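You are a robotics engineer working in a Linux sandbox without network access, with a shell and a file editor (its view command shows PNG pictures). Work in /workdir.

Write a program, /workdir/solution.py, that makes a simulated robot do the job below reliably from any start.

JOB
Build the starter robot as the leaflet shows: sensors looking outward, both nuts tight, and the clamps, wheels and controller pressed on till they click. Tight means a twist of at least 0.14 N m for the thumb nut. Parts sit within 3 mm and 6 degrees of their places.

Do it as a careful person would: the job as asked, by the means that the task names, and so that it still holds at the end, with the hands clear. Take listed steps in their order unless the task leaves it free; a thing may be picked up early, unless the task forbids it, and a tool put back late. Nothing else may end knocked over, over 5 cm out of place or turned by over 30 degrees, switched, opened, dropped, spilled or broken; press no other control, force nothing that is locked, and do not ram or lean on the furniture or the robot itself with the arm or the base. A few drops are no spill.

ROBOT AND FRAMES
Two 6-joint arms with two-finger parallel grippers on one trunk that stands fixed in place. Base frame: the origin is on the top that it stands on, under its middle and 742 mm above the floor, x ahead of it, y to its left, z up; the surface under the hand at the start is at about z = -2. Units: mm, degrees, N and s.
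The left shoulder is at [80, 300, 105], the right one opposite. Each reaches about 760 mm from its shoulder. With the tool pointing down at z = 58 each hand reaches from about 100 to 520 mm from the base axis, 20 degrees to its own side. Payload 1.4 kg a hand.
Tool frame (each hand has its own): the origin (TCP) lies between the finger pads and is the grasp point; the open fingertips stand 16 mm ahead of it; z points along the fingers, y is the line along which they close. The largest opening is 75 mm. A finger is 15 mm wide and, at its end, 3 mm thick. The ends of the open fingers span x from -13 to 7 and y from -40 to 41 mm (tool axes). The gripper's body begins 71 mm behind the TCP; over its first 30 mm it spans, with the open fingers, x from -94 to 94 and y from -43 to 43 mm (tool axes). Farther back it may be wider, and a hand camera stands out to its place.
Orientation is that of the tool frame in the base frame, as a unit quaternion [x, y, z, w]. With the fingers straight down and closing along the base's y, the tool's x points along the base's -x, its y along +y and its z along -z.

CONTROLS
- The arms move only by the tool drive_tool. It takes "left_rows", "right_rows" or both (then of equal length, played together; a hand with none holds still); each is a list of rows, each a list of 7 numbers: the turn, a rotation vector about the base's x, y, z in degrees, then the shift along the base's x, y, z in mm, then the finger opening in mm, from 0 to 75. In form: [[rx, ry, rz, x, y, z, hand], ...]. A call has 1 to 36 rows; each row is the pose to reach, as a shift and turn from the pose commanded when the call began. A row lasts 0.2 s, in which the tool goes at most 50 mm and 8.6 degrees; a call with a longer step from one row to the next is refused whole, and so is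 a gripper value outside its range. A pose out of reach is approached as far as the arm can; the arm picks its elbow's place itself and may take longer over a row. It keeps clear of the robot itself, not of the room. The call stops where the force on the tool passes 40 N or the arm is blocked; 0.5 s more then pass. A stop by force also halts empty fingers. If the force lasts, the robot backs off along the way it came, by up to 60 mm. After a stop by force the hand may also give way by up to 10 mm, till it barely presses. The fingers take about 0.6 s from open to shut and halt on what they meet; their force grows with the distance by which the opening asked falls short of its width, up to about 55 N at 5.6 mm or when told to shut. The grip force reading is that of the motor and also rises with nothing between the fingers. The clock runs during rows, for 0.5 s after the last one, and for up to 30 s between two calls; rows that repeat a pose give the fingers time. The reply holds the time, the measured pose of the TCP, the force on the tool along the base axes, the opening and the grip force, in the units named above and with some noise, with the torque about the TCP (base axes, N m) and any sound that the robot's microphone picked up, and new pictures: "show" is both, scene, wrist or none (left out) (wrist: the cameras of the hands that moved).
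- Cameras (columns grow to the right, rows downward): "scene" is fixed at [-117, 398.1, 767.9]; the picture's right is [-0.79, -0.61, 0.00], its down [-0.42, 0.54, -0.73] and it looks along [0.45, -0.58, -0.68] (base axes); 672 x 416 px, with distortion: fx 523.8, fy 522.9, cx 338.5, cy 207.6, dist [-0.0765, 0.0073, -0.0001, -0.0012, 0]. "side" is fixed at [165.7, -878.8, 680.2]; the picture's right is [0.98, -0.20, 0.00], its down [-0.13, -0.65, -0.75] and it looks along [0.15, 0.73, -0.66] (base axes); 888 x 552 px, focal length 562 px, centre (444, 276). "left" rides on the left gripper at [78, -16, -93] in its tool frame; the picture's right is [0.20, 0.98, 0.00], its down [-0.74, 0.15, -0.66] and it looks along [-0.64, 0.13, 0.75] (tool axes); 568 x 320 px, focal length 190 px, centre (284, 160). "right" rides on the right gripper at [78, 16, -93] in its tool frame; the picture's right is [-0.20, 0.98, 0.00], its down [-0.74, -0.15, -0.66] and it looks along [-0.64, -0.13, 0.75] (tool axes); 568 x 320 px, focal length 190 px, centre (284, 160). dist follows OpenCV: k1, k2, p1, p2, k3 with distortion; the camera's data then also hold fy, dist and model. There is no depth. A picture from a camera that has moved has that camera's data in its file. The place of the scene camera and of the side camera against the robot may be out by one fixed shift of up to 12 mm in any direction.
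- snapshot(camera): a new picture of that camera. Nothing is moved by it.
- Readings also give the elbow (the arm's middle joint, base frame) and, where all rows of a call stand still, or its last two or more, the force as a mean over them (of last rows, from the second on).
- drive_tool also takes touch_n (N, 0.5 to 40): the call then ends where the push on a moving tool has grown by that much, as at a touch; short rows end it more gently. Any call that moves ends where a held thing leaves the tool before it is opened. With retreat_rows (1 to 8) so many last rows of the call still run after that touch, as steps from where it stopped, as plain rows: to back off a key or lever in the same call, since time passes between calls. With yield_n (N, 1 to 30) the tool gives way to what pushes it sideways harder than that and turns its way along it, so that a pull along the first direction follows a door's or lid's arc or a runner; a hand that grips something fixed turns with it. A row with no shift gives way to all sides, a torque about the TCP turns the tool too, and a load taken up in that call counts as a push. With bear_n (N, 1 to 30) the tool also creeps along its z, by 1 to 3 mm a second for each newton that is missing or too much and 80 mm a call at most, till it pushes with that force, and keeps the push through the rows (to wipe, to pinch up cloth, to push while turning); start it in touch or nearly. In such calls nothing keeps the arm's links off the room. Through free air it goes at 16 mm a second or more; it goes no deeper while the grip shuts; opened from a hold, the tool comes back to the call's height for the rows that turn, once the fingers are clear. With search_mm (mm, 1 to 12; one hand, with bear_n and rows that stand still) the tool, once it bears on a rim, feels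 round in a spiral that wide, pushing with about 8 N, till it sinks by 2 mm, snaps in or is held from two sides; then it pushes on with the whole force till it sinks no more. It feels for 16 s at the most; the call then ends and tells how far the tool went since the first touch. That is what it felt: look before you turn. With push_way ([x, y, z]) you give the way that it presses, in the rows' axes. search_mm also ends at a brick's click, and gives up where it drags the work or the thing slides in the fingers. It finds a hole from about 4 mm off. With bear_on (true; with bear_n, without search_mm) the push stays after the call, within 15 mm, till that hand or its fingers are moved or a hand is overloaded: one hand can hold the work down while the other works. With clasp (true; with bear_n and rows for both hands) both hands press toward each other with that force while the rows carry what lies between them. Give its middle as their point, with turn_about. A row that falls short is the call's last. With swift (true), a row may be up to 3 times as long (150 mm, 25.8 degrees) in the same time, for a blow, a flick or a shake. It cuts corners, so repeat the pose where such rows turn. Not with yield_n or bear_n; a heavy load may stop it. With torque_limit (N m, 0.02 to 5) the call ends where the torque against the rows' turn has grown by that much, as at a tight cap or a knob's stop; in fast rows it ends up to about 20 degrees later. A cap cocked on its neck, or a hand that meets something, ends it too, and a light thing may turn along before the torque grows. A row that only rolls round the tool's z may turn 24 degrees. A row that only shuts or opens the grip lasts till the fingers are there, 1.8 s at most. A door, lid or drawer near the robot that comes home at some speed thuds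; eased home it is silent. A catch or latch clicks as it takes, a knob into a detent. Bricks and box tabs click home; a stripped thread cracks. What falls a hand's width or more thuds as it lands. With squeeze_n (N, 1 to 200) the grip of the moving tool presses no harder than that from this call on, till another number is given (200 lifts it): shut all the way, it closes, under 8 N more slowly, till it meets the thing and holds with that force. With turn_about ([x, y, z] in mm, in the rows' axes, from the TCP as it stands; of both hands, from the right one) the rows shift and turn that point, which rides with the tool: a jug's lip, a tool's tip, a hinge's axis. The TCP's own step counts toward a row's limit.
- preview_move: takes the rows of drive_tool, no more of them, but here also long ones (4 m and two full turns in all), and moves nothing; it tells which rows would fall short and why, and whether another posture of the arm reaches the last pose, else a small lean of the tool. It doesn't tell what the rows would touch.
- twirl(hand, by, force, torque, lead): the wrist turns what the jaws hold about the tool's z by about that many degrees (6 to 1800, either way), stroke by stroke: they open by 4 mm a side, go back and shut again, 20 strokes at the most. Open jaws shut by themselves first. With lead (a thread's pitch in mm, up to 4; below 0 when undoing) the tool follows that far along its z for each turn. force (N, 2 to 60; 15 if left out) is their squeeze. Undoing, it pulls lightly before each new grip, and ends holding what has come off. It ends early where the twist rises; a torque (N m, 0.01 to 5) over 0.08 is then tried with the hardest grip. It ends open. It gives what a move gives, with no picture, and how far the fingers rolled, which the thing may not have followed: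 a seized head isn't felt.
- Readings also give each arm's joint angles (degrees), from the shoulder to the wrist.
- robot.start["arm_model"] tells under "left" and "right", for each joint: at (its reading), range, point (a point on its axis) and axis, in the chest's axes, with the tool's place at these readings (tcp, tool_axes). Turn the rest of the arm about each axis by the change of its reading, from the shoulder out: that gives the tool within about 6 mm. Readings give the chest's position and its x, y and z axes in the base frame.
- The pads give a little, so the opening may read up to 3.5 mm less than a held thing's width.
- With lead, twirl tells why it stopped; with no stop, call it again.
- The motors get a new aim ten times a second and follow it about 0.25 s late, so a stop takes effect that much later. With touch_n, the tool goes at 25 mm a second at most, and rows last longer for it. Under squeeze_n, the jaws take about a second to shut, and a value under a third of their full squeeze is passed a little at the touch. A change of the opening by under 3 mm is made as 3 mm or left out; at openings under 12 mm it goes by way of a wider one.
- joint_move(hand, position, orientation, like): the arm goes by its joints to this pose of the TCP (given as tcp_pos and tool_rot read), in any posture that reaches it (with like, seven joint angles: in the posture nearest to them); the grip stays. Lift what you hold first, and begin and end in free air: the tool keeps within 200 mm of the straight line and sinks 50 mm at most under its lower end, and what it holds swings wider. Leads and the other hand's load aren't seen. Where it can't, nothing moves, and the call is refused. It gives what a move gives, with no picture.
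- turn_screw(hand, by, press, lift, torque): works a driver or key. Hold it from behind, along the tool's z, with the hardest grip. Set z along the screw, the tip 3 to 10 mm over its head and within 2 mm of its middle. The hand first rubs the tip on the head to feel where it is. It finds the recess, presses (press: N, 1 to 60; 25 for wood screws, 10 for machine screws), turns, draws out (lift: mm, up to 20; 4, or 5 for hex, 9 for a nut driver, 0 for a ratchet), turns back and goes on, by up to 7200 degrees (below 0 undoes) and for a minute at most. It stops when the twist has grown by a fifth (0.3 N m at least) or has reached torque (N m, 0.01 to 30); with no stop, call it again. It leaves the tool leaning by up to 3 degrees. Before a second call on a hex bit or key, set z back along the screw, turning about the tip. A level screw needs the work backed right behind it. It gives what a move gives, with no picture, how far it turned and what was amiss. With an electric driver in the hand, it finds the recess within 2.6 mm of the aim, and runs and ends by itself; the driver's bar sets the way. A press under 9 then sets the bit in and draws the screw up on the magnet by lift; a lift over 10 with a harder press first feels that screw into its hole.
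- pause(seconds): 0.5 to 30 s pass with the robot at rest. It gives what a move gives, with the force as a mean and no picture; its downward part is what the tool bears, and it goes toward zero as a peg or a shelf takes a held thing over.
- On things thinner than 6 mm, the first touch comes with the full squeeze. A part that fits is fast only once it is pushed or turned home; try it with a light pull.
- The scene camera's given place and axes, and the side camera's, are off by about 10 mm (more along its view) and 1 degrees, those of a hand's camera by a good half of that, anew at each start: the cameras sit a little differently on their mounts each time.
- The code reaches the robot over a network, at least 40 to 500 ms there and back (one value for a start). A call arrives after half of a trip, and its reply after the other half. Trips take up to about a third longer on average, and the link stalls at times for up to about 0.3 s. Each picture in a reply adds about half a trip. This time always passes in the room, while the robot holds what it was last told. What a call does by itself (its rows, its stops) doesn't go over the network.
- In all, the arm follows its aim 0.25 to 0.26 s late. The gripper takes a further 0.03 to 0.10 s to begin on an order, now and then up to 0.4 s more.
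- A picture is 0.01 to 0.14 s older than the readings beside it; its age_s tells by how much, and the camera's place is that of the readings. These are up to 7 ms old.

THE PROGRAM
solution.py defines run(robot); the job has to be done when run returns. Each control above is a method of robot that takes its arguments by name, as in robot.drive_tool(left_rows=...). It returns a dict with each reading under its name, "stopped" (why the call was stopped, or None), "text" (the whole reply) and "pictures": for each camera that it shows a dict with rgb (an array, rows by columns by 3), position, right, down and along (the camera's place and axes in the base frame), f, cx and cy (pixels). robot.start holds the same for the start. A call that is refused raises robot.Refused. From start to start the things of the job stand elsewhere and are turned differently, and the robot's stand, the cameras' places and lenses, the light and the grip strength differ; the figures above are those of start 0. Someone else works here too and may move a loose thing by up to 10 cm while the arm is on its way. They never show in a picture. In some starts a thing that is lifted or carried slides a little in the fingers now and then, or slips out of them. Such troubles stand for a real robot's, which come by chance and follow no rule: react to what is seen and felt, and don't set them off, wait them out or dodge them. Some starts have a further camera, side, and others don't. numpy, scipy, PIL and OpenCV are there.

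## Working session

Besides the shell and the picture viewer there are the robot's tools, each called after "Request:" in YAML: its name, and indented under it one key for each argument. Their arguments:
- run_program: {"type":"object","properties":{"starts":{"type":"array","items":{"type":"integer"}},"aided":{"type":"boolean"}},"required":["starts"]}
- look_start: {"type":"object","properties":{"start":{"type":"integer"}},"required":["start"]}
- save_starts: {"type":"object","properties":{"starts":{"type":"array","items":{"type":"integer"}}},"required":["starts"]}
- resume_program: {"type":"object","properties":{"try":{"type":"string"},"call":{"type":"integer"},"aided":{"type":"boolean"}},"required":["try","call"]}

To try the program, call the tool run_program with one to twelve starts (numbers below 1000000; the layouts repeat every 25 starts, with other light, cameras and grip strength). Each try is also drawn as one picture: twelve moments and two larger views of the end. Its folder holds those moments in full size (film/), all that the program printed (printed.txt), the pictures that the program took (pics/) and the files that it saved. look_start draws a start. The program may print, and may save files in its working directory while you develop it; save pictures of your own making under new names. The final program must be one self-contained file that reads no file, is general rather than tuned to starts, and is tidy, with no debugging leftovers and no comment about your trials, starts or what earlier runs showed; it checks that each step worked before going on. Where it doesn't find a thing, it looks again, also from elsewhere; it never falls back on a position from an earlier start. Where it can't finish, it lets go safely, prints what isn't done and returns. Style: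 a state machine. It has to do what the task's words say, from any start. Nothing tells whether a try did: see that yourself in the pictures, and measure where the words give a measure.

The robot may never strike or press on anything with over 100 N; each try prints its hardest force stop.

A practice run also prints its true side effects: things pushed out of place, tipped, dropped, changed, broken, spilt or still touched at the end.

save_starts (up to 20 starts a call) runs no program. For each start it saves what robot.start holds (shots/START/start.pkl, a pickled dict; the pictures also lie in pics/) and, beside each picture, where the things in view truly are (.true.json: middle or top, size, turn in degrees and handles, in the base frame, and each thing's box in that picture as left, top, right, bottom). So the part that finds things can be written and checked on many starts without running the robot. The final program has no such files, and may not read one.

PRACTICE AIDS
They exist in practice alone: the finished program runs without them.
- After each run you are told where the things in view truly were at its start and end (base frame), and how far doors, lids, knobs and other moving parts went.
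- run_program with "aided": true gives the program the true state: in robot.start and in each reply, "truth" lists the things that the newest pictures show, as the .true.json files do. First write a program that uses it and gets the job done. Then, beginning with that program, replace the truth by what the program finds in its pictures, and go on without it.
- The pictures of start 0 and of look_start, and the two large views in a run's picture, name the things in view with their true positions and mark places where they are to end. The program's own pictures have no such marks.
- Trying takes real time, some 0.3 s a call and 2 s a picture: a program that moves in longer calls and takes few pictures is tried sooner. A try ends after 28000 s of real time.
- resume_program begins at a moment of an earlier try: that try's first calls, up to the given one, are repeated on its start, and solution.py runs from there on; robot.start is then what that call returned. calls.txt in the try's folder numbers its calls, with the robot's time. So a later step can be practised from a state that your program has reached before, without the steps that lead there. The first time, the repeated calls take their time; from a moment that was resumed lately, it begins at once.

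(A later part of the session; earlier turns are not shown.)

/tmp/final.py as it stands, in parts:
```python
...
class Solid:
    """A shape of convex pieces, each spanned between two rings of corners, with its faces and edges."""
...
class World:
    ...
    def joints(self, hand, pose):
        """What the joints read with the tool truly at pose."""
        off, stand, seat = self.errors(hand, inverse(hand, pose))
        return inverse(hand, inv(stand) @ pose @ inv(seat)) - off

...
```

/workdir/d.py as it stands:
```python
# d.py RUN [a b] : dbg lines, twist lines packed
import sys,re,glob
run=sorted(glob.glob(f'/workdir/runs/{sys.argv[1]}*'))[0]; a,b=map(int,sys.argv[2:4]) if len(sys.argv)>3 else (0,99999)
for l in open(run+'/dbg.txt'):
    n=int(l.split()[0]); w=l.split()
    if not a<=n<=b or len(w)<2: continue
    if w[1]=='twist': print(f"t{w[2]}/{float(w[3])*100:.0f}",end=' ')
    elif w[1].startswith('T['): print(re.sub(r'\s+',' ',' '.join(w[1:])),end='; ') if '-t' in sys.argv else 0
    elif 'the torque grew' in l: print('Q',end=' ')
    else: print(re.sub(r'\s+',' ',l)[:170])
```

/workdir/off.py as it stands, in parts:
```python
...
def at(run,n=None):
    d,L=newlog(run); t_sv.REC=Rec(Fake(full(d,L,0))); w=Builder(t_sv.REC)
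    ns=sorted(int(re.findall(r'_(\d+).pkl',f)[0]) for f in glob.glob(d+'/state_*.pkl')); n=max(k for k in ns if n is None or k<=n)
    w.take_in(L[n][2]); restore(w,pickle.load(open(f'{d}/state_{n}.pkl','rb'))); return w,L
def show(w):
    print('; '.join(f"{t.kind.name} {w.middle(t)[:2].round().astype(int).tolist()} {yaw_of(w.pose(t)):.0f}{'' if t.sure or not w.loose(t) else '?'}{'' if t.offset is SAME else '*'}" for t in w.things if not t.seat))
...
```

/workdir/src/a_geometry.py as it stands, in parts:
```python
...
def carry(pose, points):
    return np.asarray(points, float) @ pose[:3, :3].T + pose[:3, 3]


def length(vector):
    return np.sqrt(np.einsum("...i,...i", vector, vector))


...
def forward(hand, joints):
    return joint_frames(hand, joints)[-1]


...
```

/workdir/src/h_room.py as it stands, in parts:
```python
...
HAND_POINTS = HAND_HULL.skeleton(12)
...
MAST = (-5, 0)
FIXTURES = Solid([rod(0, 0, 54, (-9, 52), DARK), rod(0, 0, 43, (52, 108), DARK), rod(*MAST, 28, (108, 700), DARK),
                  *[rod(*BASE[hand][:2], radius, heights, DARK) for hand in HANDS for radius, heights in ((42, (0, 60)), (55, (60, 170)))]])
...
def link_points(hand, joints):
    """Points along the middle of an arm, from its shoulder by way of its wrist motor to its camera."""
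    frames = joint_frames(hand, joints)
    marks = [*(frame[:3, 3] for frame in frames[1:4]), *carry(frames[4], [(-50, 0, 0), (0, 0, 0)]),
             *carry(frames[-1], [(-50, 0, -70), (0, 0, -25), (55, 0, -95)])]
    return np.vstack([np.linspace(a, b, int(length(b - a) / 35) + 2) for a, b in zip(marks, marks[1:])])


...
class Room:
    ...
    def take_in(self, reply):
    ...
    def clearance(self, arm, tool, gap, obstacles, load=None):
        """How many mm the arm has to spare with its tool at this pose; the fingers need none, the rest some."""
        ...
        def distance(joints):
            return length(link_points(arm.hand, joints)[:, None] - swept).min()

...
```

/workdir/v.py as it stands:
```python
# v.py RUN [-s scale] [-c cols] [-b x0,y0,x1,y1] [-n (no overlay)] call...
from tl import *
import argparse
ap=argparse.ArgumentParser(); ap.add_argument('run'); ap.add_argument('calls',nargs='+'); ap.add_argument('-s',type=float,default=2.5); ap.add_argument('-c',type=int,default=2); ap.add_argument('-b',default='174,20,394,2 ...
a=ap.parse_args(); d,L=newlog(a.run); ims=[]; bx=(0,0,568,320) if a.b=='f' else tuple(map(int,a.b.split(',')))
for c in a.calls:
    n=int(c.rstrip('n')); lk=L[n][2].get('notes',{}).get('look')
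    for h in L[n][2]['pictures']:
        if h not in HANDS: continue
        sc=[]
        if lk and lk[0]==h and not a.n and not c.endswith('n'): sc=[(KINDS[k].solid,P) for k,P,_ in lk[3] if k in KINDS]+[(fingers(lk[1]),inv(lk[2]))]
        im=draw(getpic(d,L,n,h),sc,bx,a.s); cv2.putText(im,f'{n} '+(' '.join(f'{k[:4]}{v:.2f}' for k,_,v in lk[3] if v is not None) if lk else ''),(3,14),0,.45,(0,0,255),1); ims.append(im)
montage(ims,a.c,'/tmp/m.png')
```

Request:
run_program:
  starts: [113,114,115,116,117,118,119,120,121,122,123,125]
  aided: true

```text
start 113: the program ran to its end; ended at 2128 s after 969 calls; force stops 0; side effects: none; picture: runs/064_start113/film.png
truly, at the start (base frame, mm): robot chassis middle [297.0, 388.0, 23.0], turned 126.0 degrees; square motor middle [453.0, 209.0, 6.0], turned 66.0 degrees; square motor middle [262.0, 79.0, 6.0], turned 13.0 degrees; spacer middle [426.0, 327.0, 10.0], turned -12.0 degrees; spacer middle [423.0, 69.0, 10.0], turned 95.0 degrees; spacer middle [350.0, 8.0, 10.0], turned 22.0 degrees; spacer middle [244.0, 23.0, 10.0], turned -137.0 degrees; deck board middle [635.0, 242.0, 15.0], turned -133.0 degrees; yellow battery middle [514.0, 274.0, 5.0], turned 147.0 degrees; wall sensor middle [199.0, 212.0, 12.0], turned 173.0 degrees; wall sensor middle [382.0, 113.0, 12.0], turned 75.0 degrees; wall sensor middle [297.0, 43.0, 12.0], turned -118.0 degrees; motor clamp middle [257.0, 158.0, 5.0], turned -30.0 degrees; drive wheel middle [470.0, 136.0, 22.0], turned -153.0 degrees; thumb nut middle [137.0, 166.0, 5.0], turned 113.0 degrees; motor clamp middle [343.0, 229.0, 5.0], turned -15.0 degrees
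truly, at the end (base frame, mm): robot chassis middle [326.0, 170.0, 23.0], turned -4.0 degrees; square motor middle [296.0, 200.0, 18.0], turned 95.0 degrees; square motor middle [359.0, 196.0, 18.0], turned -103.0 degrees; spacer middle [301.0, 179.0, 22.0], turned -36.0 degrees; spacer middle [362.0, 217.0, 22.0], turned -86.0 degrees; spacer middle [296.0, 221.0, 22.0], turned 88.0 degrees; spacer middle [352.0, 176.0, 22.0], turned 139.0 degrees; deck board middle [328.0, 197.0, 39.0], turned -4.0 degrees; yellow battery middle [325.0, 153.0, 18.0], turned -4.0 degrees; wall sensor middle [356.0, 124.0, 24.0], turned 41.0 degrees; wall sensor middle [323.0, 116.0, 24.0], turned -4.0 degrees; wall sensor middle [290.0, 129.0, 24.0], turned -49.0 degrees; motor clamp middle [304.0, 199.0, 20.0], turned -4.0 degrees; drive wheel middle [381.0, 195.0, 18.0], turned -94.0 degrees; thumb nut middle [362.0, 217.0, 44.0], turned -106.0 degrees; motor clamp middle [352.0, 196.0, 20.0], turned 176.0 degrees
The starter robot is built.
home 18 of 18 calls 969

start 114: the program ran to its end; ended at 448 s after 230 calls; force stops 0; side effects: none; picture: runs/064_start114/film.png
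truly, at the start (base frame, mm): robot chassis middle [306.0, 6.0, 15.0], turned 70.0 degrees; square motor middle [229.0, 271.0, -1.0], turned 69.0 degrees; square motor middle [161.0, 207.0, -1.0], turned 81.0 degrees; spacer middle [365.0, 118.0, 3.0], turned -16.0 degrees; spacer middle [460.0, 104.0, 3.0], turned -6.0 degrees; spacer middle [286.0, 128.0, 3.0], turned -141.0 degrees; spacer middle [211.0, -247.0, 3.0], turned 111.0 degrees; deck board middle [439.0, 211.0, 8.0], turned -125.0 degrees; yellow battery middle [301.0, 254.0, -2.0], turned 154.0 degrees; wall sensor middle [104.0, -89.0, 5.0], turned -152.0 degrees; wall sensor middle [165.0, 58.0, 5.0], turned 139.0 degrees; wall sensor middle [333.0, -284.0, 5.0], turned -135.0 degrees; motor clamp middle [444.0, 28.0, -2.0], turned 174.0 degrees; drive wheel middle [395.0, 303.0, 15.0], turned -159.0 degrees; thumb nut middle [157.0, 116.0, -2.0], turned 162.0 degrees; motor clamp middle [68.0, 159.0, -2.0], turned -142.0 degrees
truly, at the end (base frame, mm): robot chassis middle [305.0, 5.0, 15.0], turned 70.0 degrees; square motor middle [290.0, 45.0, 12.0], turned 73.0 degrees; square motor middle [269.0, -15.0, 11.0], turned 160.0 degrees; spacer middle [365.0, 118.0, 3.0], turned -16.0 degrees; spacer middle [460.0, 104.0, 3.0], turned -6.0 degrees; spacer middle [286.0, 128.0, 3.0], turned -141.0 degrees; spacer middle [211.0, -247.0, 3.0], turned 111.0 degrees; deck board middle [439.0, 211.0, 8.0], turned -125.0 degrees; yellow battery middle [301.0, 254.0, -2.0], turned 154.0 degrees; wall sensor middle [104.0, -89.0, 5.0], turned -152.0 degrees; wall sensor middle [165.0, 58.0, 5.0], turned 139.0 degrees; wall sensor middle [333.0, -284.0, 5.0], turned -135.0 degrees; motor clamp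 middle [271.0, -8.0, 13.0], turned 70.0 degrees; drive wheel middle [395.0, 303.0, 15.0], turned -159.0 degrees; thumb nut middle [157.0, 116.0, -2.0], turned 162.0 degrees; motor clamp middle [68.0, 159.0, -2.0], turned -142.0 degrees
Stopped because something keeps the fingers from the clamp. Not done: clamp, wheel, wheel, battery, sensor, sensor, sensor, spacer, spacer, spacer, spacer, deck, nut, nut, controller.
home 3 of 18 calls 230

start 115: the program ran to its end; ended at 2354 s after 1150 calls; force stops 0; side effects: none; picture: runs/064_start115/film.png
truly, at the start (base frame, mm): robot chassis middle [338.0, 32.0, 21.0], turned -118.0 degrees; square motor middle [244.0, -110.0, 5.0], turned 155.0 degrees; square motor middle [391.0, -95.0, 5.0], turned 109.0 degrees; spacer middle [318.0, 195.0, 9.0], turned 124.0 degrees; spacer middle [251.0, -271.0, 9.0], turned -79.0 degrees; spacer middle [198.0, 44.0, 9.0], turned -119.0 degrees; spacer middle [233.0, -26.0, 9.0], turned -1.0 degrees; deck board middle [209.0, 140.0, 14.0], turned -37.0 degrees; yellow battery middle [146.0, -29.0, 4.0], turned 95.0 degrees; wall sensor middle [528.0, -94.0, 11.0], turned -171.0 degrees; wall sensor middle [267.0, -229.0, 11.0], turned -161.0 degrees; wall sensor middle [639.0, -196.0, 11.0], turned 27.0 degrees; motor clamp middle [269.0, 175.0, 4.0], turned -36.0 degrees; drive wheel middle [177.0, -86.0, 21.0], turned -50.0 degrees; thumb nut middle [422.0, -41.0, 4.0], turned 78.0 degrees; motor clamp middle [172.0, -158.0, 4.0], turned -128.0 degrees
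truly, at the end (base frame, mm): robot chassis middle [283.0, -57.0, 21.0], turned -165.0 degrees; square motor middle [321.0, -75.0, 17.0], turned 11.0 degrees; square motor middle [260.0, -92.0, 17.0], turned 20.0 degrees; spacer middle [310.0, -57.0, 21.0], turned 149.0 degrees; spacer middle [328.0, -95.0, 21.0], turned -145.0 degrees; spacer middle [260.0, -70.0, 21.0], turned -2.0 degrees; spacer middle [265.0, -113.0, 21.0], turned -58.0 degrees; deck board middle [291.0, -84.0, 38.0], turned -165.0 degrees; yellow battery middle [278.0, -41.0, 17.0], turned 15.0 degrees; wall sensor middle [269.0, -5.0, 23.0], turned -164.0 degrees; wall sensor middle [239.0, -24.0, 23.0], turned -119.0 degrees; wall sensor middle [304.0, -6.0, 23.0], turned 150.0 degrees; motor clamp middle [314.0, -78.0, 18.0], turned 16.0 degrees; drive wheel middle [239.0, -98.0, 17.0], turned -75.0 degrees; thumb nut middle [328.0, -95.0, 43.0], turned -126.0 degrees; motor clamp middle [267.0, -90.0, 18.0], turned 15.0 degrees
The starter robot is built.
home 18 of 18 calls 1150

start 116: the program ran to its end; ended at 2044 s after 991 calls; force stops 0; side effects: none; picture: runs/064_start116/film.png
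truly, at the start (base frame, mm): robot chassis middle [336.0, 90.0, 18.0], turned -85.0 degrees; square motor middle [317.0, 220.0, 2.0], turned 95.0 degrees; square motor middle [209.0, -57.0, 2.0], turned 93.0 degrees; spacer middle [247.0, 77.0, 6.0], turned 98.0 degrees; spacer middle [342.0, -99.0, 6.0], turned -141.0 degrees; spacer middle [487.0, 23.0, 6.0], turned -92.0 degrees; spacer middle [262.0, 171.0, 6.0], turned -62.0 degrees; deck board middle [447.0, 355.0, 11.0], turned -111.0 degrees; yellow battery middle [286.0, 298.0, 1.0], turned 62.0 degrees; wall sensor middle [265.0, -219.0, 8.0], turned 90.0 degrees; wall sensor middle [236.0, 42.0, 8.0], turned -77.0 degrees; wall sensor middle [472.0, 79.0, 8.0], turned 82.0 degrees; motor clamp middle [307.0, -13.0, 1.0], turned -169.0 degrees; drive wheel middle [209.0, 258.0, 18.0], turned -74.0 degrees; thumb nut middle [450.0, -184.0, 1.0], turned 165.0 degrees; motor clamp middle [433.0, 68.0, 1.0], turned 165.0 degrees
truly, at the end (base frame, mm): robot chassis middle [341.0, 105.0, 18.0], turned -1.0 degrees; square motor middle [309.0, 133.0, 14.0], turned 174.0 degrees; square motor middle [372.0, 132.0, 14.0], turned -99.0 degrees; spacer middle [375.0, 154.0, 18.0], turned 163.0 degrees; spacer middle [367.0, 111.0, 18.0], turned 89.0 degrees; spacer middle [315.0, 112.0, 18.0], turned -25.0 degrees; spacer middle [308.0, 155.0, 18.0], turned 68.0 degrees; deck board middle [341.0, 133.0, 35.0], turned 0.0 degrees; yellow battery middle [340.0, 88.0, 13.0], turned -1.0 degrees; wall sensor middle [306.0, 62.0, 20.0], turned -46.0 degrees; wall sensor middle [373.0, 61.0, 20.0], turned 44.0 degrees; wall sensor middle [340.0, 51.0, 20.0], turned -1.0 degrees; motor clamp middle [365.0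, 133.0, 15.0], turned -2.0 degrees; drive wheel middle [395.0, 132.0, 14.0], turned 89.0 degrees; thumb nut middle [374.0, 153.0, 40.0], turned -17.0 degrees; motor clamp middle [317.0, 133.0, 15.0], turned -1.0 degrees
The starter robot is built.
home 18 of 18 calls 991

start 117: the program ran to its end; ended at 2439 s after 1098 calls; force stops 0; side effects: none; picture: runs/064_start117/film.png
truly, at the start (base frame, mm): robot chassis middle [262.0, 109.0, 23.0], turned 130.0 degrees; square motor middle [329.0, 241.0, 6.0], turned 56.0 degrees; square motor middle [103.0, 133.0, 6.0], turned 22.0 degrees; spacer middle [353.0, 198.0, 10.0], turned -26.0 degrees; spacer middle [388.0, 238.0, 10.0], turned -8.0 degrees; spacer middle [272.0, 272.0, 10.0], turned 88.0 degrees; spacer middle [350.0, 141.0, 10.0], turned 76.0 degrees; deck board middle [577.0, 182.0, 15.0], turned -143.0 degrees; yellow battery middle [406.0, 20.0, 6.0], turned -82.0 degrees; wall sensor middle [379.0, 170.0, 12.0], turned -97.0 degrees; wall sensor middle [5.0, -182.0, 12.0], turned -123.0 degrees; wall sensor middle [110.0, -35.0, 12.0], turned 97.0 degrees; motor clamp middle [226.0, -82.0, 5.0], turned -64.0 degrees; drive wheel middle [509.0, 236.0, 22.0], turned -132.0 degrees; thumb nut middle [497.0, 62.0, 6.0], turned -144.0 degrees; motor clamp middle [225.0, -16.0, 5.0], turned -49.0 degrees
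truly, at the end (base frame, mm): robot chassis middle [325.0, 148.0, 23.0], turned -9.0 degrees; square motor middle [360.0, 170.0, 18.0], turned -4.0 degrees; square motor middle [298.0, 180.0, 18.0], turned -13.0 degrees; spacer middle [299.0, 201.0, 22.0], turned -157.0 degrees; spacer middle [351.0, 150.0, 22.0], turned -92.0 degrees; spacer middle [300.0, 158.0, 22.0], turned 45.0 degrees; spacer middle [364.0, 191.0, 22.0], turned -142.0 degrees; deck board middle [328.0, 175.0, 39.0], turned -9.0 degrees; yellow battery middle [322.0, 131.0, 18.0], turned 171.0 degrees; wall sensor middle [351.0, 99.0, 25.0], turned 36.0 degrees; wall sensor middle [285.0, 109.0, 24.0], turned -53.0 degrees; wall sensor middle [317.0, 94.0, 24.0], turned -9.0 degrees; motor clamp middle [353.0, 172.0, 20.0], turned -8.0 degrees; drive wheel middle [275.0, 183.0, 18.0], turned 82.0 degrees; thumb nut middle [365.0, 191.0, 44.0], turned 32.0 degrees; motor clamp middle [305.0, 179.0, 20.0], turned 172.0 degrees
The starter robot is built.
home 18 of 18 calls 1098

start 118: the program ran to its end; ended at 2400 s after 1202 calls; force stops 0; side effects: none; picture: runs/064_start118/film.png
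truly, at the start (base frame, mm): robot chassis middle [128.0, -138.0, 20.0], turned -126.0 degrees; square motor middle [316.0, 168.0, 4.0], turned 57.0 degrees; square motor middle [229.0, 52.0, 4.0], turned 114.0 degrees; spacer middle [204.0, 351.0, 8.0], turned -3.0 degrees; spacer middle [396.0, -48.0, 8.0], turned 133.0 degrees; spacer middle [155.0, 106.0, 8.0], turned -58.0 degrees; spacer middle [278.0, 253.0, 8.0], turned 46.0 degrees; deck board middle [437.0, 354.0, 13.0], turned -86.0 degrees; yellow battery middle [487.0, 199.0, 3.0], turned -157.0 degrees; wall sensor middle [458.0, 57.0, 10.0], turned 139.0 degrees; wall sensor middle [439.0, -117.0, 10.0], turned 167.0 degrees; wall sensor middle [354.0, 70.0, 10.0], turned -96.0 degrees; motor clamp middle [515.0, 318.0, 3.0], turned 127.0 degrees; drive wheel middle [281.0, 314.0, 19.0], turned -97.0 degrees; thumb nut middle [400.0, 95.0, 3.0], turned 157.0 degrees; motor clamp middle [379.0, 200.0, 3.0], turned 76.0 degrees
truly, at the end (base frame, mm): robot chassis middle [224.0, -127.0, 20.0], turned 170.0 degrees; square motor middle [188.0, -149.0, 16.0], turned 79.0 degrees; square motor middle [250.0, -160.0, 16.0], turned -100.0 degrees; spacer middle [197.0, -129.0, 19.0], turned 147.0 degrees; spacer middle [247.0, -181.0, 19.0], turned 133.0 degrees; spacer middle [248.0, -139.0, 19.0], turned 36.0 degrees; spacer middle [183.0, -169.0, 19.0], turned 165.0 degrees; deck board middle [219.0, -155.0, 36.0], turned 170.0 degrees; yellow battery middle [227.0, -110.0, 15.0], turned 170.0 degrees; wall sensor middle [198.0, -78.0, 22.0], turned -145.0 degrees; wall sensor middle [264.0, -90.0, 22.0], turned 126.0 degrees; wall sensor middle [233.0, -74.0, 22.0], turned 170.0 degrees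; motor clamp middle [242.0, -159.0, 17.0], turned 170.0 degrees; drive wheel middle [166.0, -145.0, 16.0], turned -101.0 degrees; thumb nut middle [248.0, -181.0, 41.0], turned 32.0 degrees; motor clamp middle [195.0, -150.0, 17.0], turned -10.0 degrees
The starter robot is built.
home 18 of 18 calls 1202

start 119: the program ran to its end; ended at 2289 s after 1092 calls; force stops 0; side effects: none; picture: runs/064_start119/film.png
truly, at the start (base frame, mm): robot chassis middle [309.0, 26.0, 23.0], turned 1.0 degrees; square motor middle [175.0, 63.0, 6.0], turned 77.0 degrees; square motor middle [391.0, -88.0, 6.0], turned 118.0 degrees; spacer middle [398.0, 91.0, 10.0], turned 81.0 degrees; spacer middle [471.0, -2.0, 10.0], turned 92.0 degrees; spacer middle [385.0, 289.0, 10.0], turned -94.0 degrees; spacer middle [237.0, 131.0, 10.0], turned 45.0 degrees; deck board middle [475.0, 257.0, 15.0], turned -101.0 degrees; yellow battery middle [335.0, 340.0, 6.0], turned -101.0 degrees; wall sensor middle [443.0, -148.0, 12.0], turned -36.0 degrees; wall sensor middle [509.0, -208.0, 12.0], turned 47.0 degrees; wall sensor middle [288.0, -267.0, 12.0], turned -152.0 degrees; motor clamp middle [386.0, 199.0, 5.0], turned -54.0 degrees; drive wheel middle [313.0, 220.0, 22.0], turned -73.0 degrees; thumb nut middle [405.0, 22.0, 6.0], turned 34.0 degrees; motor clamp middle [484.0, 155.0, 5.0], turned 35.0 degrees
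truly, at the end (base frame, mm): robot chassis middle [314.0, 34.0, 23.0], turned -8.0 degrees; square motor middle [287.0, 66.0, 18.0], turned 92.0 degrees; square motor middle [349.0, 56.0, 18.0], turned 177.0 degrees; spacer middle [340.0, 36.0, 22.0], turned 8.0 degrees; spacer middle [288.0, 86.0, 22.0], turned 160.0 degrees; spacer middle [353.0, 77.0, 22.0], turned -91.0 degrees; spacer middle [289.0, 44.0, 22.0], turned 76.0 degrees; deck board middle [318.0, 61.0, 39.0], turned -8.0 degrees; yellow battery middle [311.0, 16.0, 18.0], turned 172.0 degrees; wall sensor middle [275.0, -5.0, 25.0], turned -54.0 degrees; wall sensor middle [306.0, -20.0, 24.0], turned -9.0 degrees; wall sensor middle [340.0, -15.0, 25.0], turned 37.0 degrees; motor clamp middle [294.0, 64.0, 20.0], turned 171.0 degrees; drive wheel middle [372.0, 53.0, 18.0], turned -98.0 degrees; thumb nut middle [354.0, 77.0, 44.0], turned -3.0 degrees; motor clamp middle [342.0, 57.0, 20.0], turned -7.0 degrees
The starter robot is built.
home 18 of 18 calls 1092

start 120: the program ran to its end; ended at 3040 s after 1323 calls; force stops 0; side effects: none; picture: runs/064_start120/film.png
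truly, at the start (base frame, mm): robot chassis middle [371.0, 119.0, 16.0], turned -165.0 degrees; square motor middle [345.0, 272.0, 0.0], turned 45.0 degrees; square motor middle [196.0, 148.0, 0.0], turned 64.0 degrees; spacer middle [265.0, 222.0, 4.0], turned 76.0 degrees; spacer middle [269.0, 164.0, 4.0], turned 132.0 degrees; spacer middle [515.0, 346.0, 4.0], turned 145.0 degrees; spacer middle [238.0, -186.0, 4.0], turned -143.0 degrees; deck board middle [510.0, 189.0, 9.0], turned -130.0 degrees; yellow battery middle [630.0, 265.0, -1.0], turned -7.0 degrees; wall sensor middle [141.0, -45.0, 6.0], turned -29.0 degrees; wall sensor middle [176.0, -182.0, 6.0], turned 145.0 degrees; wall sensor middle [267.0, 53.0, 6.0], turned -135.0 degrees; motor clamp middle [501.0, 56.0, -1.0], turned -158.0 degrees; drive wheel middle [451.0, 251.0, 15.0], turned -165.0 degrees; thumb nut middle [410.0, -23.0, -1.0], turned 161.0 degrees; motor clamp middle [330.0, -72.0, -1.0], turned 18.0 degrees
truly, at the end (base frame, mm): robot chassis middle [347.0, 9.0, 16.0], turned -165.0 degrees; square motor middle [384.0, -10.0, 12.0], turned 10.0 degrees; square motor middle [323.0, -26.0, 12.0], turned 19.0 degrees; spacer middle [374.0, 10.0, 15.0], turned -91.0 degrees; spacer middle [327.0, -46.0, 15.0], turned 164.0 degrees; spacer middle [391.0, -29.0, 15.0], turned 104.0 degrees; spacer middle [323.0, -3.0, 15.0], turned -68.0 degrees; deck board middle [354.0, -17.0, 32.0], turned -166.0 degrees; yellow battery middle [342.0, 25.0, 11.0], turned 15.0 degrees; wall sensor middle [303.0, 43.0, 18.0], turned -120.0 degrees; wall sensor middle [333.0, 62.0, 18.0], turned -165.0 degrees; wall sensor middle [368.0, 60.0, 18.0], turned 150.0 degrees; motor clamp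 middle [330.0, -24.0, 13.0], turned -166.0 degrees; drive wheel middle [301.0, -31.0, 12.0], turned -87.0 degrees; thumb nut middle [391.0, -30.0, 37.0], turned 61.0 degrees; motor clamp middle [377.0, -11.0, 13.0], turned -166.0 degrees
The starter robot is built.
home 18 of 18 calls 1323

start 121: the program ran to its end; ended at 1839 s after 931 calls; force stops 0; side effects: none; picture: runs/064_start121/film.png
truly, at the start (base frame, mm): robot chassis middle [322.0, 91.0, 20.0], turned -133.0 degrees; square motor middle [289.0, 273.0, 3.0], turned 35.0 degrees; square motor middle [279.0, 4.0, 3.0], turned 80.0 degrees; spacer middle [362.0, 309.0, 7.0], turned 139.0 degrees; spacer middle [252.0, 41.0, 7.0], turned 108.0 degrees; spacer middle [390.0, -51.0, 7.0], turned 24.0 degrees; spacer middle [257.0, 298.0, 7.0], turned -36.0 degrees; deck board middle [581.0, 208.0, 12.0], turned -153.0 degrees; yellow battery middle [519.0, 107.0, 3.0], turned 76.0 degrees; wall sensor middle [387.0, 148.0, 9.0], turned -110.0 degrees; wall sensor middle [475.0, 189.0, 9.0], turned -166.0 degrees; wall sensor middle [104.0, 13.0, 9.0], turned -153.0 degrees; motor clamp middle [403.0, 215.0, 2.0], turned 102.0 degrees; drive wheel middle [490.0, 265.0, 19.0], turned -159.0 degrees; thumb nut middle [434.0, 122.0, 3.0], turned -27.0 degrees; motor clamp middle [269.0, 184.0, 2.0], turned -56.0 degrees
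truly, at the end (base frame, mm): robot chassis middle [319.0, 55.0, 20.0], turned -147.0 degrees; square motor middle [360.0, 50.0, 15.0], turned 28.0 degrees; square motor middle [307.0, 15.0, 15.0], turned 114.0 degrees; spacer middle [373.0, 33.0, 19.0], turned 118.0 degrees; spacer middle [317.0, -3.0, 19.0], turned 86.0 degrees; spacer middle [300.0, 36.0, 19.0], turned 81.0 degrees; spacer middle [344.0, 65.0, 19.0], turned -92.0 degrees; deck board middle [334.0, 32.0, 36.0], turned -147.0 degrees; yellow battery middle [309.0, 70.0, 15.0], turned -147.0 degrees; wall sensor middle [266.0, 74.0, 21.0], turned -102.0 degrees; wall sensor middle [322.0, 111.0, 21.0], turned 170.0 degrees; wall sensor middle [289.0, 101.0, 21.0], turned -147.0 degrees; motor clamp middle [314.0, 19.0, 17.0], turned -147.0 degrees; drive wheel middle [378.0, 62.0, 15.0], turned -57.0 degrees; thumb nut middle [373.0, 33.0, 41.0], turned 90.0 degrees; motor clamp middle [354.0, 46.0, 17.0], turned 35.0 degrees
The starter robot is built.
home 18 of 18 calls 931

start 122: the program ran to its end; ended at 2332 s after 1071 calls; force stops 1, the hardest at 40 N; side effects: none; picture: runs/064_start122/film.png
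truly, at the start (base frame, mm): robot chassis middle [255.0, 271.0, 17.0], turned 90.0 degrees; square motor middle [217.0, -48.0, 1.0], turned 121.0 degrees; square motor middle [318.0, -99.0, 1.0], turned 77.0 degrees; spacer middle [248.0, -152.0, 5.0], turned -12.0 degrees; spacer middle [474.0, -219.0, 5.0], turned 20.0 degrees; spacer middle [315.0, 35.0, 5.0], turned 100.0 degrees; spacer middle [337.0, -157.0, 5.0], turned -161.0 degrees; deck board middle [415.0, 228.0, 10.0], turned -100.0 degrees; yellow battery middle [482.0, 50.0, 0.0], turned 45.0 degrees; wall sensor middle [184.0, -216.0, 7.0], turned -52.0 degrees; wall sensor middle [444.0, -101.0, 7.0], turned -142.0 degrees; wall sensor middle [496.0, -177.0, 7.0], turned -34.0 degrees; motor clamp middle [320.0, 179.0, 0.0], turned 79.0 degrees; drive wheel middle [172.0, 126.0, 17.0], turned -109.0 degrees; thumb nut middle [425.0, 6.0, 0.0], turned -64.0 degrees; motor clamp middle [313.0, 108.0, 0.0], turned -30.0 degrees
truly, at the end (base frame, mm): robot chassis middle [321.0, 102.0, 17.0], turned 11.0 degrees; square motor middle [346.0, 136.0, 13.0], turned 19.0 degrees; square motor middle [284.0, 123.0, 13.0], turned 133.0 degrees; spacer middle [279.0, 144.0, 17.0], turned 109.0 degrees; spacer middle [344.0, 157.0, 17.0], turned -102.0 degrees; spacer middle [345.0, 113.0, 17.0], turned -57.0 degrees; deck board middle [315.0, 129.0, 34.0], turned 11.0 degrees; yellow battery middle [324.0, 85.0, 13.0], turned 11.0 degrees; wall sensor middle [296.0, 53.0, 19.0], turned -34.0 degrees; wall sensor middle [331.0, 49.0, 19.0], turned 10.0 degrees; wall sensor middle [362.0, 66.0, 19.0], turned 56.0 degrees; motor clamp middle [292.0, 125.0, 15.0], turned 13.0 degrees; drive wheel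 middle [262.0, 119.0, 13.0], turned -75.0 degrees; thumb nut middle [279.0, 144.0, 39.0], turned -77.0 degrees; motor clamp middle [339.0, 134.0, 15.0], turned 10.0 degrees; drive wheel middle [368.0, 140.0, 13.0], turned 102.0 degrees
The starter robot is built.
home 18 of 18 calls 1071

start 123: the program ran to its end; ended at 2040 s after 924 calls; force stops 0; side effects: none; picture: runs/064_start123/film.png
truly, at the start (base frame, mm): robot chassis middle [385.0, 118.0, 19.0], turned 13.0 degrees; square motor middle [294.0, 103.0, 2.0], turned 90.0 degrees; square motor middle [381.0, -97.0, 2.0], turned 76.0 degrees; spacer middle [318.0, -106.0, 6.0], turned 14.0 degrees; spacer middle [152.0, -184.0, 6.0], turned -84.0 degrees; spacer middle [147.0, 182.0, 6.0], turned 44.0 degrees; spacer middle [491.0, 146.0, 6.0], turned 127.0 degrees; deck board middle [436.0, 280.0, 11.0], turned -119.0 degrees; yellow battery middle [157.0, 235.0, 2.0], turned 76.0 degrees; wall sensor middle [474.0, -60.0, 8.0], turned 13.0 degrees; wall sensor middle [364.0, -16.0, 8.0], turned -149.0 degrees; wall sensor middle [266.0, -165.0, 8.0], turned 117.0 degrees; motor clamp middle [287.0, -1.0, 1.0], turned 27.0 degrees; drive wheel middle [245.0, 130.0, 18.0], turned -114.0 degrees; thumb nut middle [96.0, -188.0, 2.0], turned -163.0 degrees; motor clamp middle [225.0, -158.0, 1.0], turned -144.0 degrees
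truly, at the end (base frame, mm): robot chassis middle [370.0, 101.0, 19.0], turned -8.0 degrees; square motor middle [343.0, 133.0, 14.0], turned 169.0 degrees; square motor middle [406.0, 124.0, 14.0], turned 175.0 degrees; spacer middle [397.0, 104.0, 18.0], turned -15.0 degrees; spacer middle [345.0, 154.0, 18.0], turned 28.0 degrees; spacer middle [410.0, 144.0, 18.0], turned -155.0 degrees; spacer middle [346.0, 111.0, 18.0], turned 89.0 degrees; deck board middle [375.0, 128.0, 35.0], turned -8.0 degrees; yellow battery middle [367.0, 84.0, 14.0], turned -8.0 degrees; wall sensor middle [397.0, 53.0, 21.0], turned 37.0 degrees; wall sensor middle [331.0, 62.0, 21.0], turned -54.0 degrees; wall sensor middle [362.0, 47.0, 21.0], turned -9.0 degrees; motor clamp middle [351.0, 132.0, 16.0], turned -8.0 degrees; drive wheel middle [428.0, 120.0, 14.0], turned 79.0 degrees; thumb nut middle [96.0, -188.0, 2.0], turned -163.0 degrees; motor clamp middle [398.0, 125.0, 16.0], turned -10.0 degrees
Stopped because the nut is not where it was. Not done: nut, controller.
home 16 of 18 calls 924

start 125: the program ran to its end; ended at 2020 s after 989 calls; force stops 0; side effects: none; picture: runs/064_start125/film.png
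truly, at the start (base frame, mm): robot chassis middle [287.0, -230.0, 16.0], turned -11.0 degrees; square motor middle [230.0, -117.0, 0.0], turned 81.0 degrees; square motor middle [390.0, -251.0, 0.0], turned 130.0 degrees; spacer middle [449.0, -366.0, 4.0], turned -177.0 degrees; spacer middle [372.0, -108.0, 4.0], turned 66.0 degrees; spacer middle [478.0, -399.0, 4.0], turned -19.0 degrees; spacer middle [212.0, -340.0, 4.0], turned -122.0 degrees; deck board middle [394.0, 23.0, 9.0], turned -83.0 degrees; yellow battery middle [284.0, 63.0, -1.0], turned -71.0 degrees; wall sensor middle [439.0, -129.0, 6.0], turned 120.0 degrees; wall sensor middle [439.0, -333.0, 6.0], turned -169.0 degrees; wall sensor middle [533.0, -442.0, 6.0], turned 174.0 degrees; motor clamp middle [414.0, 132.0, -1.0], turned 76.0 degrees; drive wheel middle [144.0, -90.0, 15.0], turned -120.0 degrees; thumb nut middle [339.0, -567.0, -1.0], turned -89.0 degrees; motor clamp middle [298.0, -332.0, -1.0], turned 75.0 degrees
truly, at the end (base frame, mm): robot chassis middle [262.0, 85.0, 16.0], turned 4.0 degrees; square motor middle [291.0, 114.0, 12.0], turned 8.0 degrees; square motor middle [228.0, 110.0, 12.0], turned 1.0 degrees; spacer middle [292.0, 135.0, 16.0], turned 154.0 degrees; spacer middle [226.0, 131.0, 16.0], turned 58.0 degrees; spacer middle [236.0, 89.0, 16.0], turned 176.0 degrees; spacer middle [287.0, 92.0, 16.0], turned -177.0 degrees; deck board middle [260.0, 112.0, 33.0], turned 4.0 degrees; yellow battery middle [263.0, 67.0, 12.0], turned -176.0 degrees; wall sensor middle [298.0, 43.0, 18.0], turned 49.0 degrees; wall sensor middle [265.0, 30.0, 18.0], turned 4.0 degrees; wall sensor middle [231.0, 39.0, 18.0], turned -41.0 degrees; motor clamp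 middle [236.0, 110.0, 13.0], turned -175.0 degrees; drive wheel middle [206.0, 108.0, 12.0], turned 94.0 degrees; thumb nut middle [226.0, 131.0, 37.0], turned -44.0 degrees; motor clamp middle [284.0, 114.0, 13.0], turned 3.0 degrees
The starter robot is built.
home 18 of 18 calls 989
```

```bash
cd /workdir; python3 t_end.py '064*' 2>&1 | cut -c1-420 | head -40
```

```text
064_start113 970 | 916:controller? 929:controller?
064_start114 231 motor[1.1 0.2 1.3]/97 | 133:left arm did not arriv 147:something keeps finger 160:something keeps finger 174:something keeps finger 187:something keeps finger 201:something keeps finger 215:something keeps finger 228:something keeps finger
064_start115 1151 | 266:no hand gets at place  423:sensor faces other way 442:sensor? 595:no hand can take space
064_start116 992 |
064_start117 1099 sensor[-0.4 -0.1  0.3]/3 | 1016:fingers missed nut
064_start118 1203 | 62:motor? 895:nut?
064_start119 1093 sensor[-1.2 -0.7  0.3]/3 | 978:fingers missed nut
064_start120 1324 | 928:right arm did not arri 947:right arm did not arri 966:right arm did not arri 982:right arm did not arri
064_start121 932 | 232:no hand gets at place  784:nut?
064_start122 1072 | 1029:no hand can take contr
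064_start123 925 | 297:chassis? 881:nut? 886:nut? 892:nut? 896:nut? 900:nut? 906:nut? 914:nut? 922:nut?
064_start125 990 | 78:clamp? 229:wheel faces other way 640:left arm did not arriv
```

```bash
cd /workdir && python3 d.py 064_start114 150 231 | cut -c1-200 | head -44; python3 d.py 064_start123 790 925 | cut -c1-170 | tail -36
```

```text
154 > left hand out of reach, approached as far as the arm can: row 3 (row 3: the arm would meet the robot's body; short by 5.0 mm and 0.0 degrees) 
156 > left hand out of reach, approached as far as the arm can: row 2 (row 2: the arm would meet the robot's body; short by 3.0 mm and 0.0 degrees) 
158 > left hand out of reach, approached as far as the arm can: row 2 (row 2: the arm would meet the robot's body; short by 4.0 mm and 0.0 degrees) 
160 > left hand out of reach, approached as far as the arm can: row 2 (row 2: the arm would meet the robot's body; short by 4.0 mm and 0.0 degrees) 
160 TROUBLE Trouble('something keeps the fingers from the clamp') [('take', 2697), ('pick', 2138), ('straddle', 2134)] 
162 plan clamp 95 left [ 64.8 159.7] [310. 350.] [0, 11] 
166 > left hand out of reach, approached as far as the arm can: row 4 (row 4: the arm would meet the robot's body; short by 3.0 mm and 0.0 degrees) 
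168 > left hand out of reach, approached as far as the arm can: row 2 (row 2: the arm would meet the robot's body; short by 4.0 mm and 0.0 degrees) 
170 > left hand out of reach, approached as far as the arm can: row 2 (row 2: the arm would meet the robot's body; short by 4.0 mm and 0.0 degrees) 
172 > left hand out of reach, approached as far as the arm can: row 3 (row 3: the arm would meet the robot's body; short by 4.0 mm and 0.0 degrees) 
174 > left hand out of reach, approached as far as the arm can: row 2 (row 2: the arm would meet the robot's body; short by 4.0 mm and 0.0 degrees) 
174 TROUBLE Trouble('something keeps the fingers from the clamp') [('take', 2697), ('pick', 2138), ('straddle', 2134)] 
176 plan clamp 98 left [ 64.8 159.8] [310. 350.] [0, 0] 
181 > left hand out of reach, approached as far as the arm can: row 2 (row 2: the arm would meet the robot's body; short by 5.0 mm and 0.0 degrees) 
183 > left hand out of reach, approached as far as the arm can: row 2 (row 2: the arm would meet the robot's body; short by 3.0 mm and 0.0 degrees) 
185 > left hand out of reach, approached as far as the arm can: row 3 (row 3: the arm would meet the robot's body; short by 4.0 mm and 0.0 degrees) 
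187 > left hand out of reach, approached as far as the arm can: row 2 (row 2: the arm would meet the robot's body; short by 4.0 mm and 0.0 degrees) 
187 TROUBLE Trouble('something keeps the fingers from the clamp') [('take', 2697), ('pick', 2138), ('straddle', 2134)] 
189 plan clamp 96 left [ 64.8 159.8] [310. 350.] [0, 0] 
193 > left hand out of reach, approached as far as the arm can: row 3 (row 3: the arm would meet the robot's body; short by 4.0 mm and 0.0 degrees) 
195 > left hand out of reach, approached as far as the arm can: row 3 (row 3: the arm would meet the robot's body; short by 3.0 mm and 0.0 degrees) 
197 > left hand out of reach, approached as far as the arm can: row 3 (row 3: the arm would meet the robot's body; short by 6.0 mm and 0.0 degrees) 
199 > left hand out of reach, approached as far as the arm can: row 3 (row 3: the arm would meet the robot's body; short by 6.0 mm and 0.0 degrees) 
201 > left hand out of reach, approached as far as the arm can: row 3 (row 3: the arm would meet the robot's body; short by 5.0 mm and 0.0 degrees) 
201 TROUBLE Trouble('something keeps the fingers from the clamp') [('take', 2697), ('pick', 2138), ('straddle', 2134)] 
203 plan clamp 98 left [ 64.8 159.8] [310. 350.] [0, -11] 
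207 > left hand out of reach, approached as far as the arm can: row 3 (row 3: the arm would meet the robot's body; short by 3.0 mm and 0.0 degrees) 
209 > left hand out of reach, approached as far as the arm can: row 2 (row 2: the arm would meet the robot's body; short by 3.0 mm and 0.0 degrees) 
211 > left hand out of reach, approached as far as the arm can: row 2 (row 2: the arm would meet the robot's body; short by 3.0 mm and 0.0 degrees) 
213 > left hand out of reach, approached as far as the arm can: row 2 (row 2: the arm would meet the robot's body; short by 4.0 mm and 0.0 degrees) 
215 > left hand out of reach, approached as far as the arm can: row 3 (row 3: the arm would meet the robot's body; short by 4.0 mm and 0.0 degrees) 
215 TROUBLE Trouble('something keeps the fingers from the clamp') [('take', 2697), ('pick', 2138), ('straddle', 2134)] 
217 plan clamp 107 left [ 64.8 159.8] [310. 350.] [0, 0] 
222 > left hand out of reach, approached as far as the arm can: row 2 (row 2: the arm would meet the robot's body; short by 6.0 mm and 0.0 degrees) 
224 > left hand out of reach, approached as far as the arm can: row 2 (row 2: the arm would meet the robot's body; short by 3.0 mm and 0.0 degrees) 
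226 > left hand out of reach, approached as far as the arm can: row 3 (row 3: the arm would meet the robot's body; short by 4.0 mm and 0.0 degrees) 
228 > left hand out of reach, approached as far as the arm can: row 2 (row 2: the arm would meet the robot's body; short by 3.0 mm and 0.0 degrees) 
228 TROUBLE Trouble('something keeps the fingers from the clamp') [('take', 2697), ('pick', 2138), ('straddle', 2134)] 
t1/2 t1/2 t1/2 t1/2 t1/2 t1/1 t1/4 t1/2 t1/2 t1/4 t1/1 t6/2 t8/28 879 plan nut 18 right [ 104.7 -189.6] [310. -25.] [22, 22] 
881 TROUBLE Lost('the nut is not where it was') [('take', 2697), ('pick', 2138), ('straddle', 2129), ('watch', 2119)] 
885 plan nut 21 right [ 106. -190.2] [285. -50.] [22, 22] 
886 TROUBLE Lost('the nut is not where it was') [('take', 2697), ('pick', 2138), ('straddle', 2129), ('watch', 2119)] 
891 plan nut 21 right [ 105.7 -190.1] [285. -50.] [22, 22] 
892 TROUBLE Lost('the nut is not where it was') [('take', 2697), ('pick', 2138), ('straddle', 2129), ('watch', 2119)] 
895 plan nut 22 right [ 106.1 -190.2] [310. -25.] [22, 22] 
896 TROUBLE Lost('the nut is not where it was') [('take', 2697), ('pick', 2138), ('straddle', 2129), ('watch', 2119)] 
899 plan nut 21 right [ 105.5 -189.8] [310. -25.] [22, 22] 
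900 TROUBLE Lost('the nut is not where it was') [('take', 2697), ('pick', 2138), ('straddle', 2129), ('watch', 2119)] 
905 plan nut 24 right [ 106.6 -190.3] [310. -25.] [22, 22] 
906 TROUBLE Lost('the nut is not where it was') [('take', 2697), ('pick', 2138), ('straddle', 2129), ('watch', 2119)] 
913 plan nut 26 right [ 106.2 -190.5] [285. -50.] [22, 22] 
914 TROUBLE Lost('the nut is not where it was') [('take', 2697), ('pick', 2138), ('straddle', 2129), ('watch', 2119)] 
920 plan nut 29 right [ 106.5 -191.1] [285. -50.] [22, 22] 
922 TROUBLE Lost('the nut is not where it was') [('take', 2697), ('pick', 2138), ('straddle', 2129), ('watch', 2119)] 
```

```bash
cd /workdir && cat > t_tmp2.py <<'E'
from off import *
w,L=at('064_start114',162); show(w)
a=w.arms[0]
for n in range(120,231):
    r=L[n][2]
    if 'meet' in r.get('text',''):
        w.take_in(r); T=forward('left',a.joints); hull=carry(T,HAND_POINTS); lp=link_points('left',a.joints)
        ds=[round(Solid([p]).distance(hull,99)) for p in FIXTURES.pieces[:5]]
        print(n,a.joints.round(),T[:3,3].round(),T[:3,0].round(1),T[:3,2].round(1),ds,round(length(lp[7:,:2]-MAST).min()),round(a.gap),round(w.clearance(a,a.tool,a.gap,[])))
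E
python3 t_tmp2.py | cut -c1-420 | awk 'NR==1||NR%3==0'; python3 d.py 064_start114 100 150 | grep -v '>' | cut -c1-150; python3 v.py 064_start123 -s 1 -c 2 -b f 879 880 881 886
```

```text
leaflet [510, -110] -134; deck [438, 212] -125; chassis [303, 5] 70; spacer [284, 129] 1; spacer [363, 118] 16; spacer [457, 104] 7; controller [295, 182] 85; nut [153, 118] 5; clamp [65, 160] 38; wheel [144, 2] -118; sensor [162, 60] 139; nut [227, -173] -7; battery [299, 256] 154; strip [143, -124] 47; sensor [98, -88] -151; spacer [206, -246] 2; wheel [393, 305] 37; sensor [329, -284] -135
139 [-100.  -19.  143.   55.    1.   42.] [ 62. 157.  26.] [ 0.8  0.6 -0. ] [-0. -0. -1.] [19, 22, 38, 47, 25] 85 37 12
145 [-100.  -18.  143.   55.    1.   42.] [ 62. 156.  25.] [ 0.8  0.6 -0. ] [-0. -0. -1.] [19, 21, 37, 46, 26] 85 37 11
156 [-99. -17. 144.  53.   1.  42.] [ 62. 155.  18.] [ 0.8  0.6 -0. ] [-0.  0. -1.] [15, 20, 36, 38, 25] 83 37 10
166 [-100.  -19.  143.   55.    2.   43.] [ 61. 157.  25.] [ 0.8  0.6 -0. ] [-0. -0. -1.] [20, 22, 37, 46, 25] 85 37 12
172 [-100.  -18.  144.   54.    2.   43.] [ 61. 156.  21.] [ 0.8  0.6 -0. ] [-0. -0. -1.] [16, 21, 37, 41, 26] 84 37 11
183 [-99. -17. 143.  54.   1.  43.] [ 62. 155.  21.] [ 0.8  0.6 -0. ] [-0.  0. -1.] [15, 19, 36, 42, 26] 83 37 10
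193 [-99. -18. 143.  55.   1.  43.] [ 62. 156.  26.] [ 0.8  0.6 -0. ] [-0.  0. -1.] [20, 21, 37, 46, 26] 84 37 11
199 [-99. -17. 144.  54.   2.  43.] [ 62. 155.  20.] [ 0.8  0.6 -0. ] [-0. -0. -1.] [15, 20, 36, 40, 26] 83 37 10
209 [-100.  -18.  143.   55.    2.   42.] [ 61. 156.  23.] [ 0.8  0.6 -0. ] [-0. -0. -1.] [17, 20, 37, 43, 25] 84 37 10
215 [-100.  -17.  144.   53.    2.   42.] [ 60. 154.  19.] [ 0.8  0.6 -0. ] [-0. -0. -1.] [14, 19, 35, 39, 25] 83 37 9
226 [-100.  -18.  144.   53.    1.   42.] [ 61. 155.  19.] [ 0.8  0.6 -0. ] [-0. -0. -1.] [15, 20, 36, 40, 25] 84 37 10
108 picked -0.7 [-0. -0.2 -0. -1.3 0.1 -0.3] 
112 above [ 0.1 -0.1 -0.2 -0.6 0.2 17.8] T[306, 6, 15]70/0 [-1 1 19]/0 
113 in [-0.1 -0.1 0.1 -0.6 -0.1 11.4] [ 1.2 -0.2 0.3] T[306, 6, 15]70/0 [-1 1 12]/0 
114 in [-0.2 0. 0.2 -0.6 -0.4 7.2] [-0.4 -0.3 -0.9] T[306, 6, 15]70/0 [-1 1 8]/0 
115 in [-0.2 0. 0.3 -0.1 -0.2 4. ] [-1.2 1.6 1.4] T[305, 6, 15]70/0 [-1 0 5]/0 
116 in [-0.2 0. 0.2 -0.1 -0.2 3.9] [ 0.5 -0.7 3. ] T[305, 6, 15]70/0 [-1 0 5]/0 
118 release 5.199999999999999 0.1 
119 fitted clamp False 1.6 0.7 T[305, 5, 15]70/0 [0 0 2]/0 
129 pressed 30 [0.2 0.4 3. ] T[305, 5, 15]70/0 [0 0 1]/0 
130 fitted clamp True 0.9 0.67 T[305, 5, 15]70/0 [0 0 1]/0 
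130 plan clamp 72 left [ 66. 160.4] [310. 350.] [0, 0] 
133 TROUBLE Trouble('the left arm did not arrive') [('take', 2697), ('pick', 2138), ('straddle', 2129), ('travel', 1144)] 
135 plan clamp 78 left [ 66. 160.4] [310. 350.] [0, 0] 
147 TROUBLE Trouble('something keeps the fingers from the clamp') [('take', 2697), ('pick', 2138), ('straddle', 2134)] 
149 plan clamp 86 left [ 65. 159.8] [310. 350.] [0, 0] 
```

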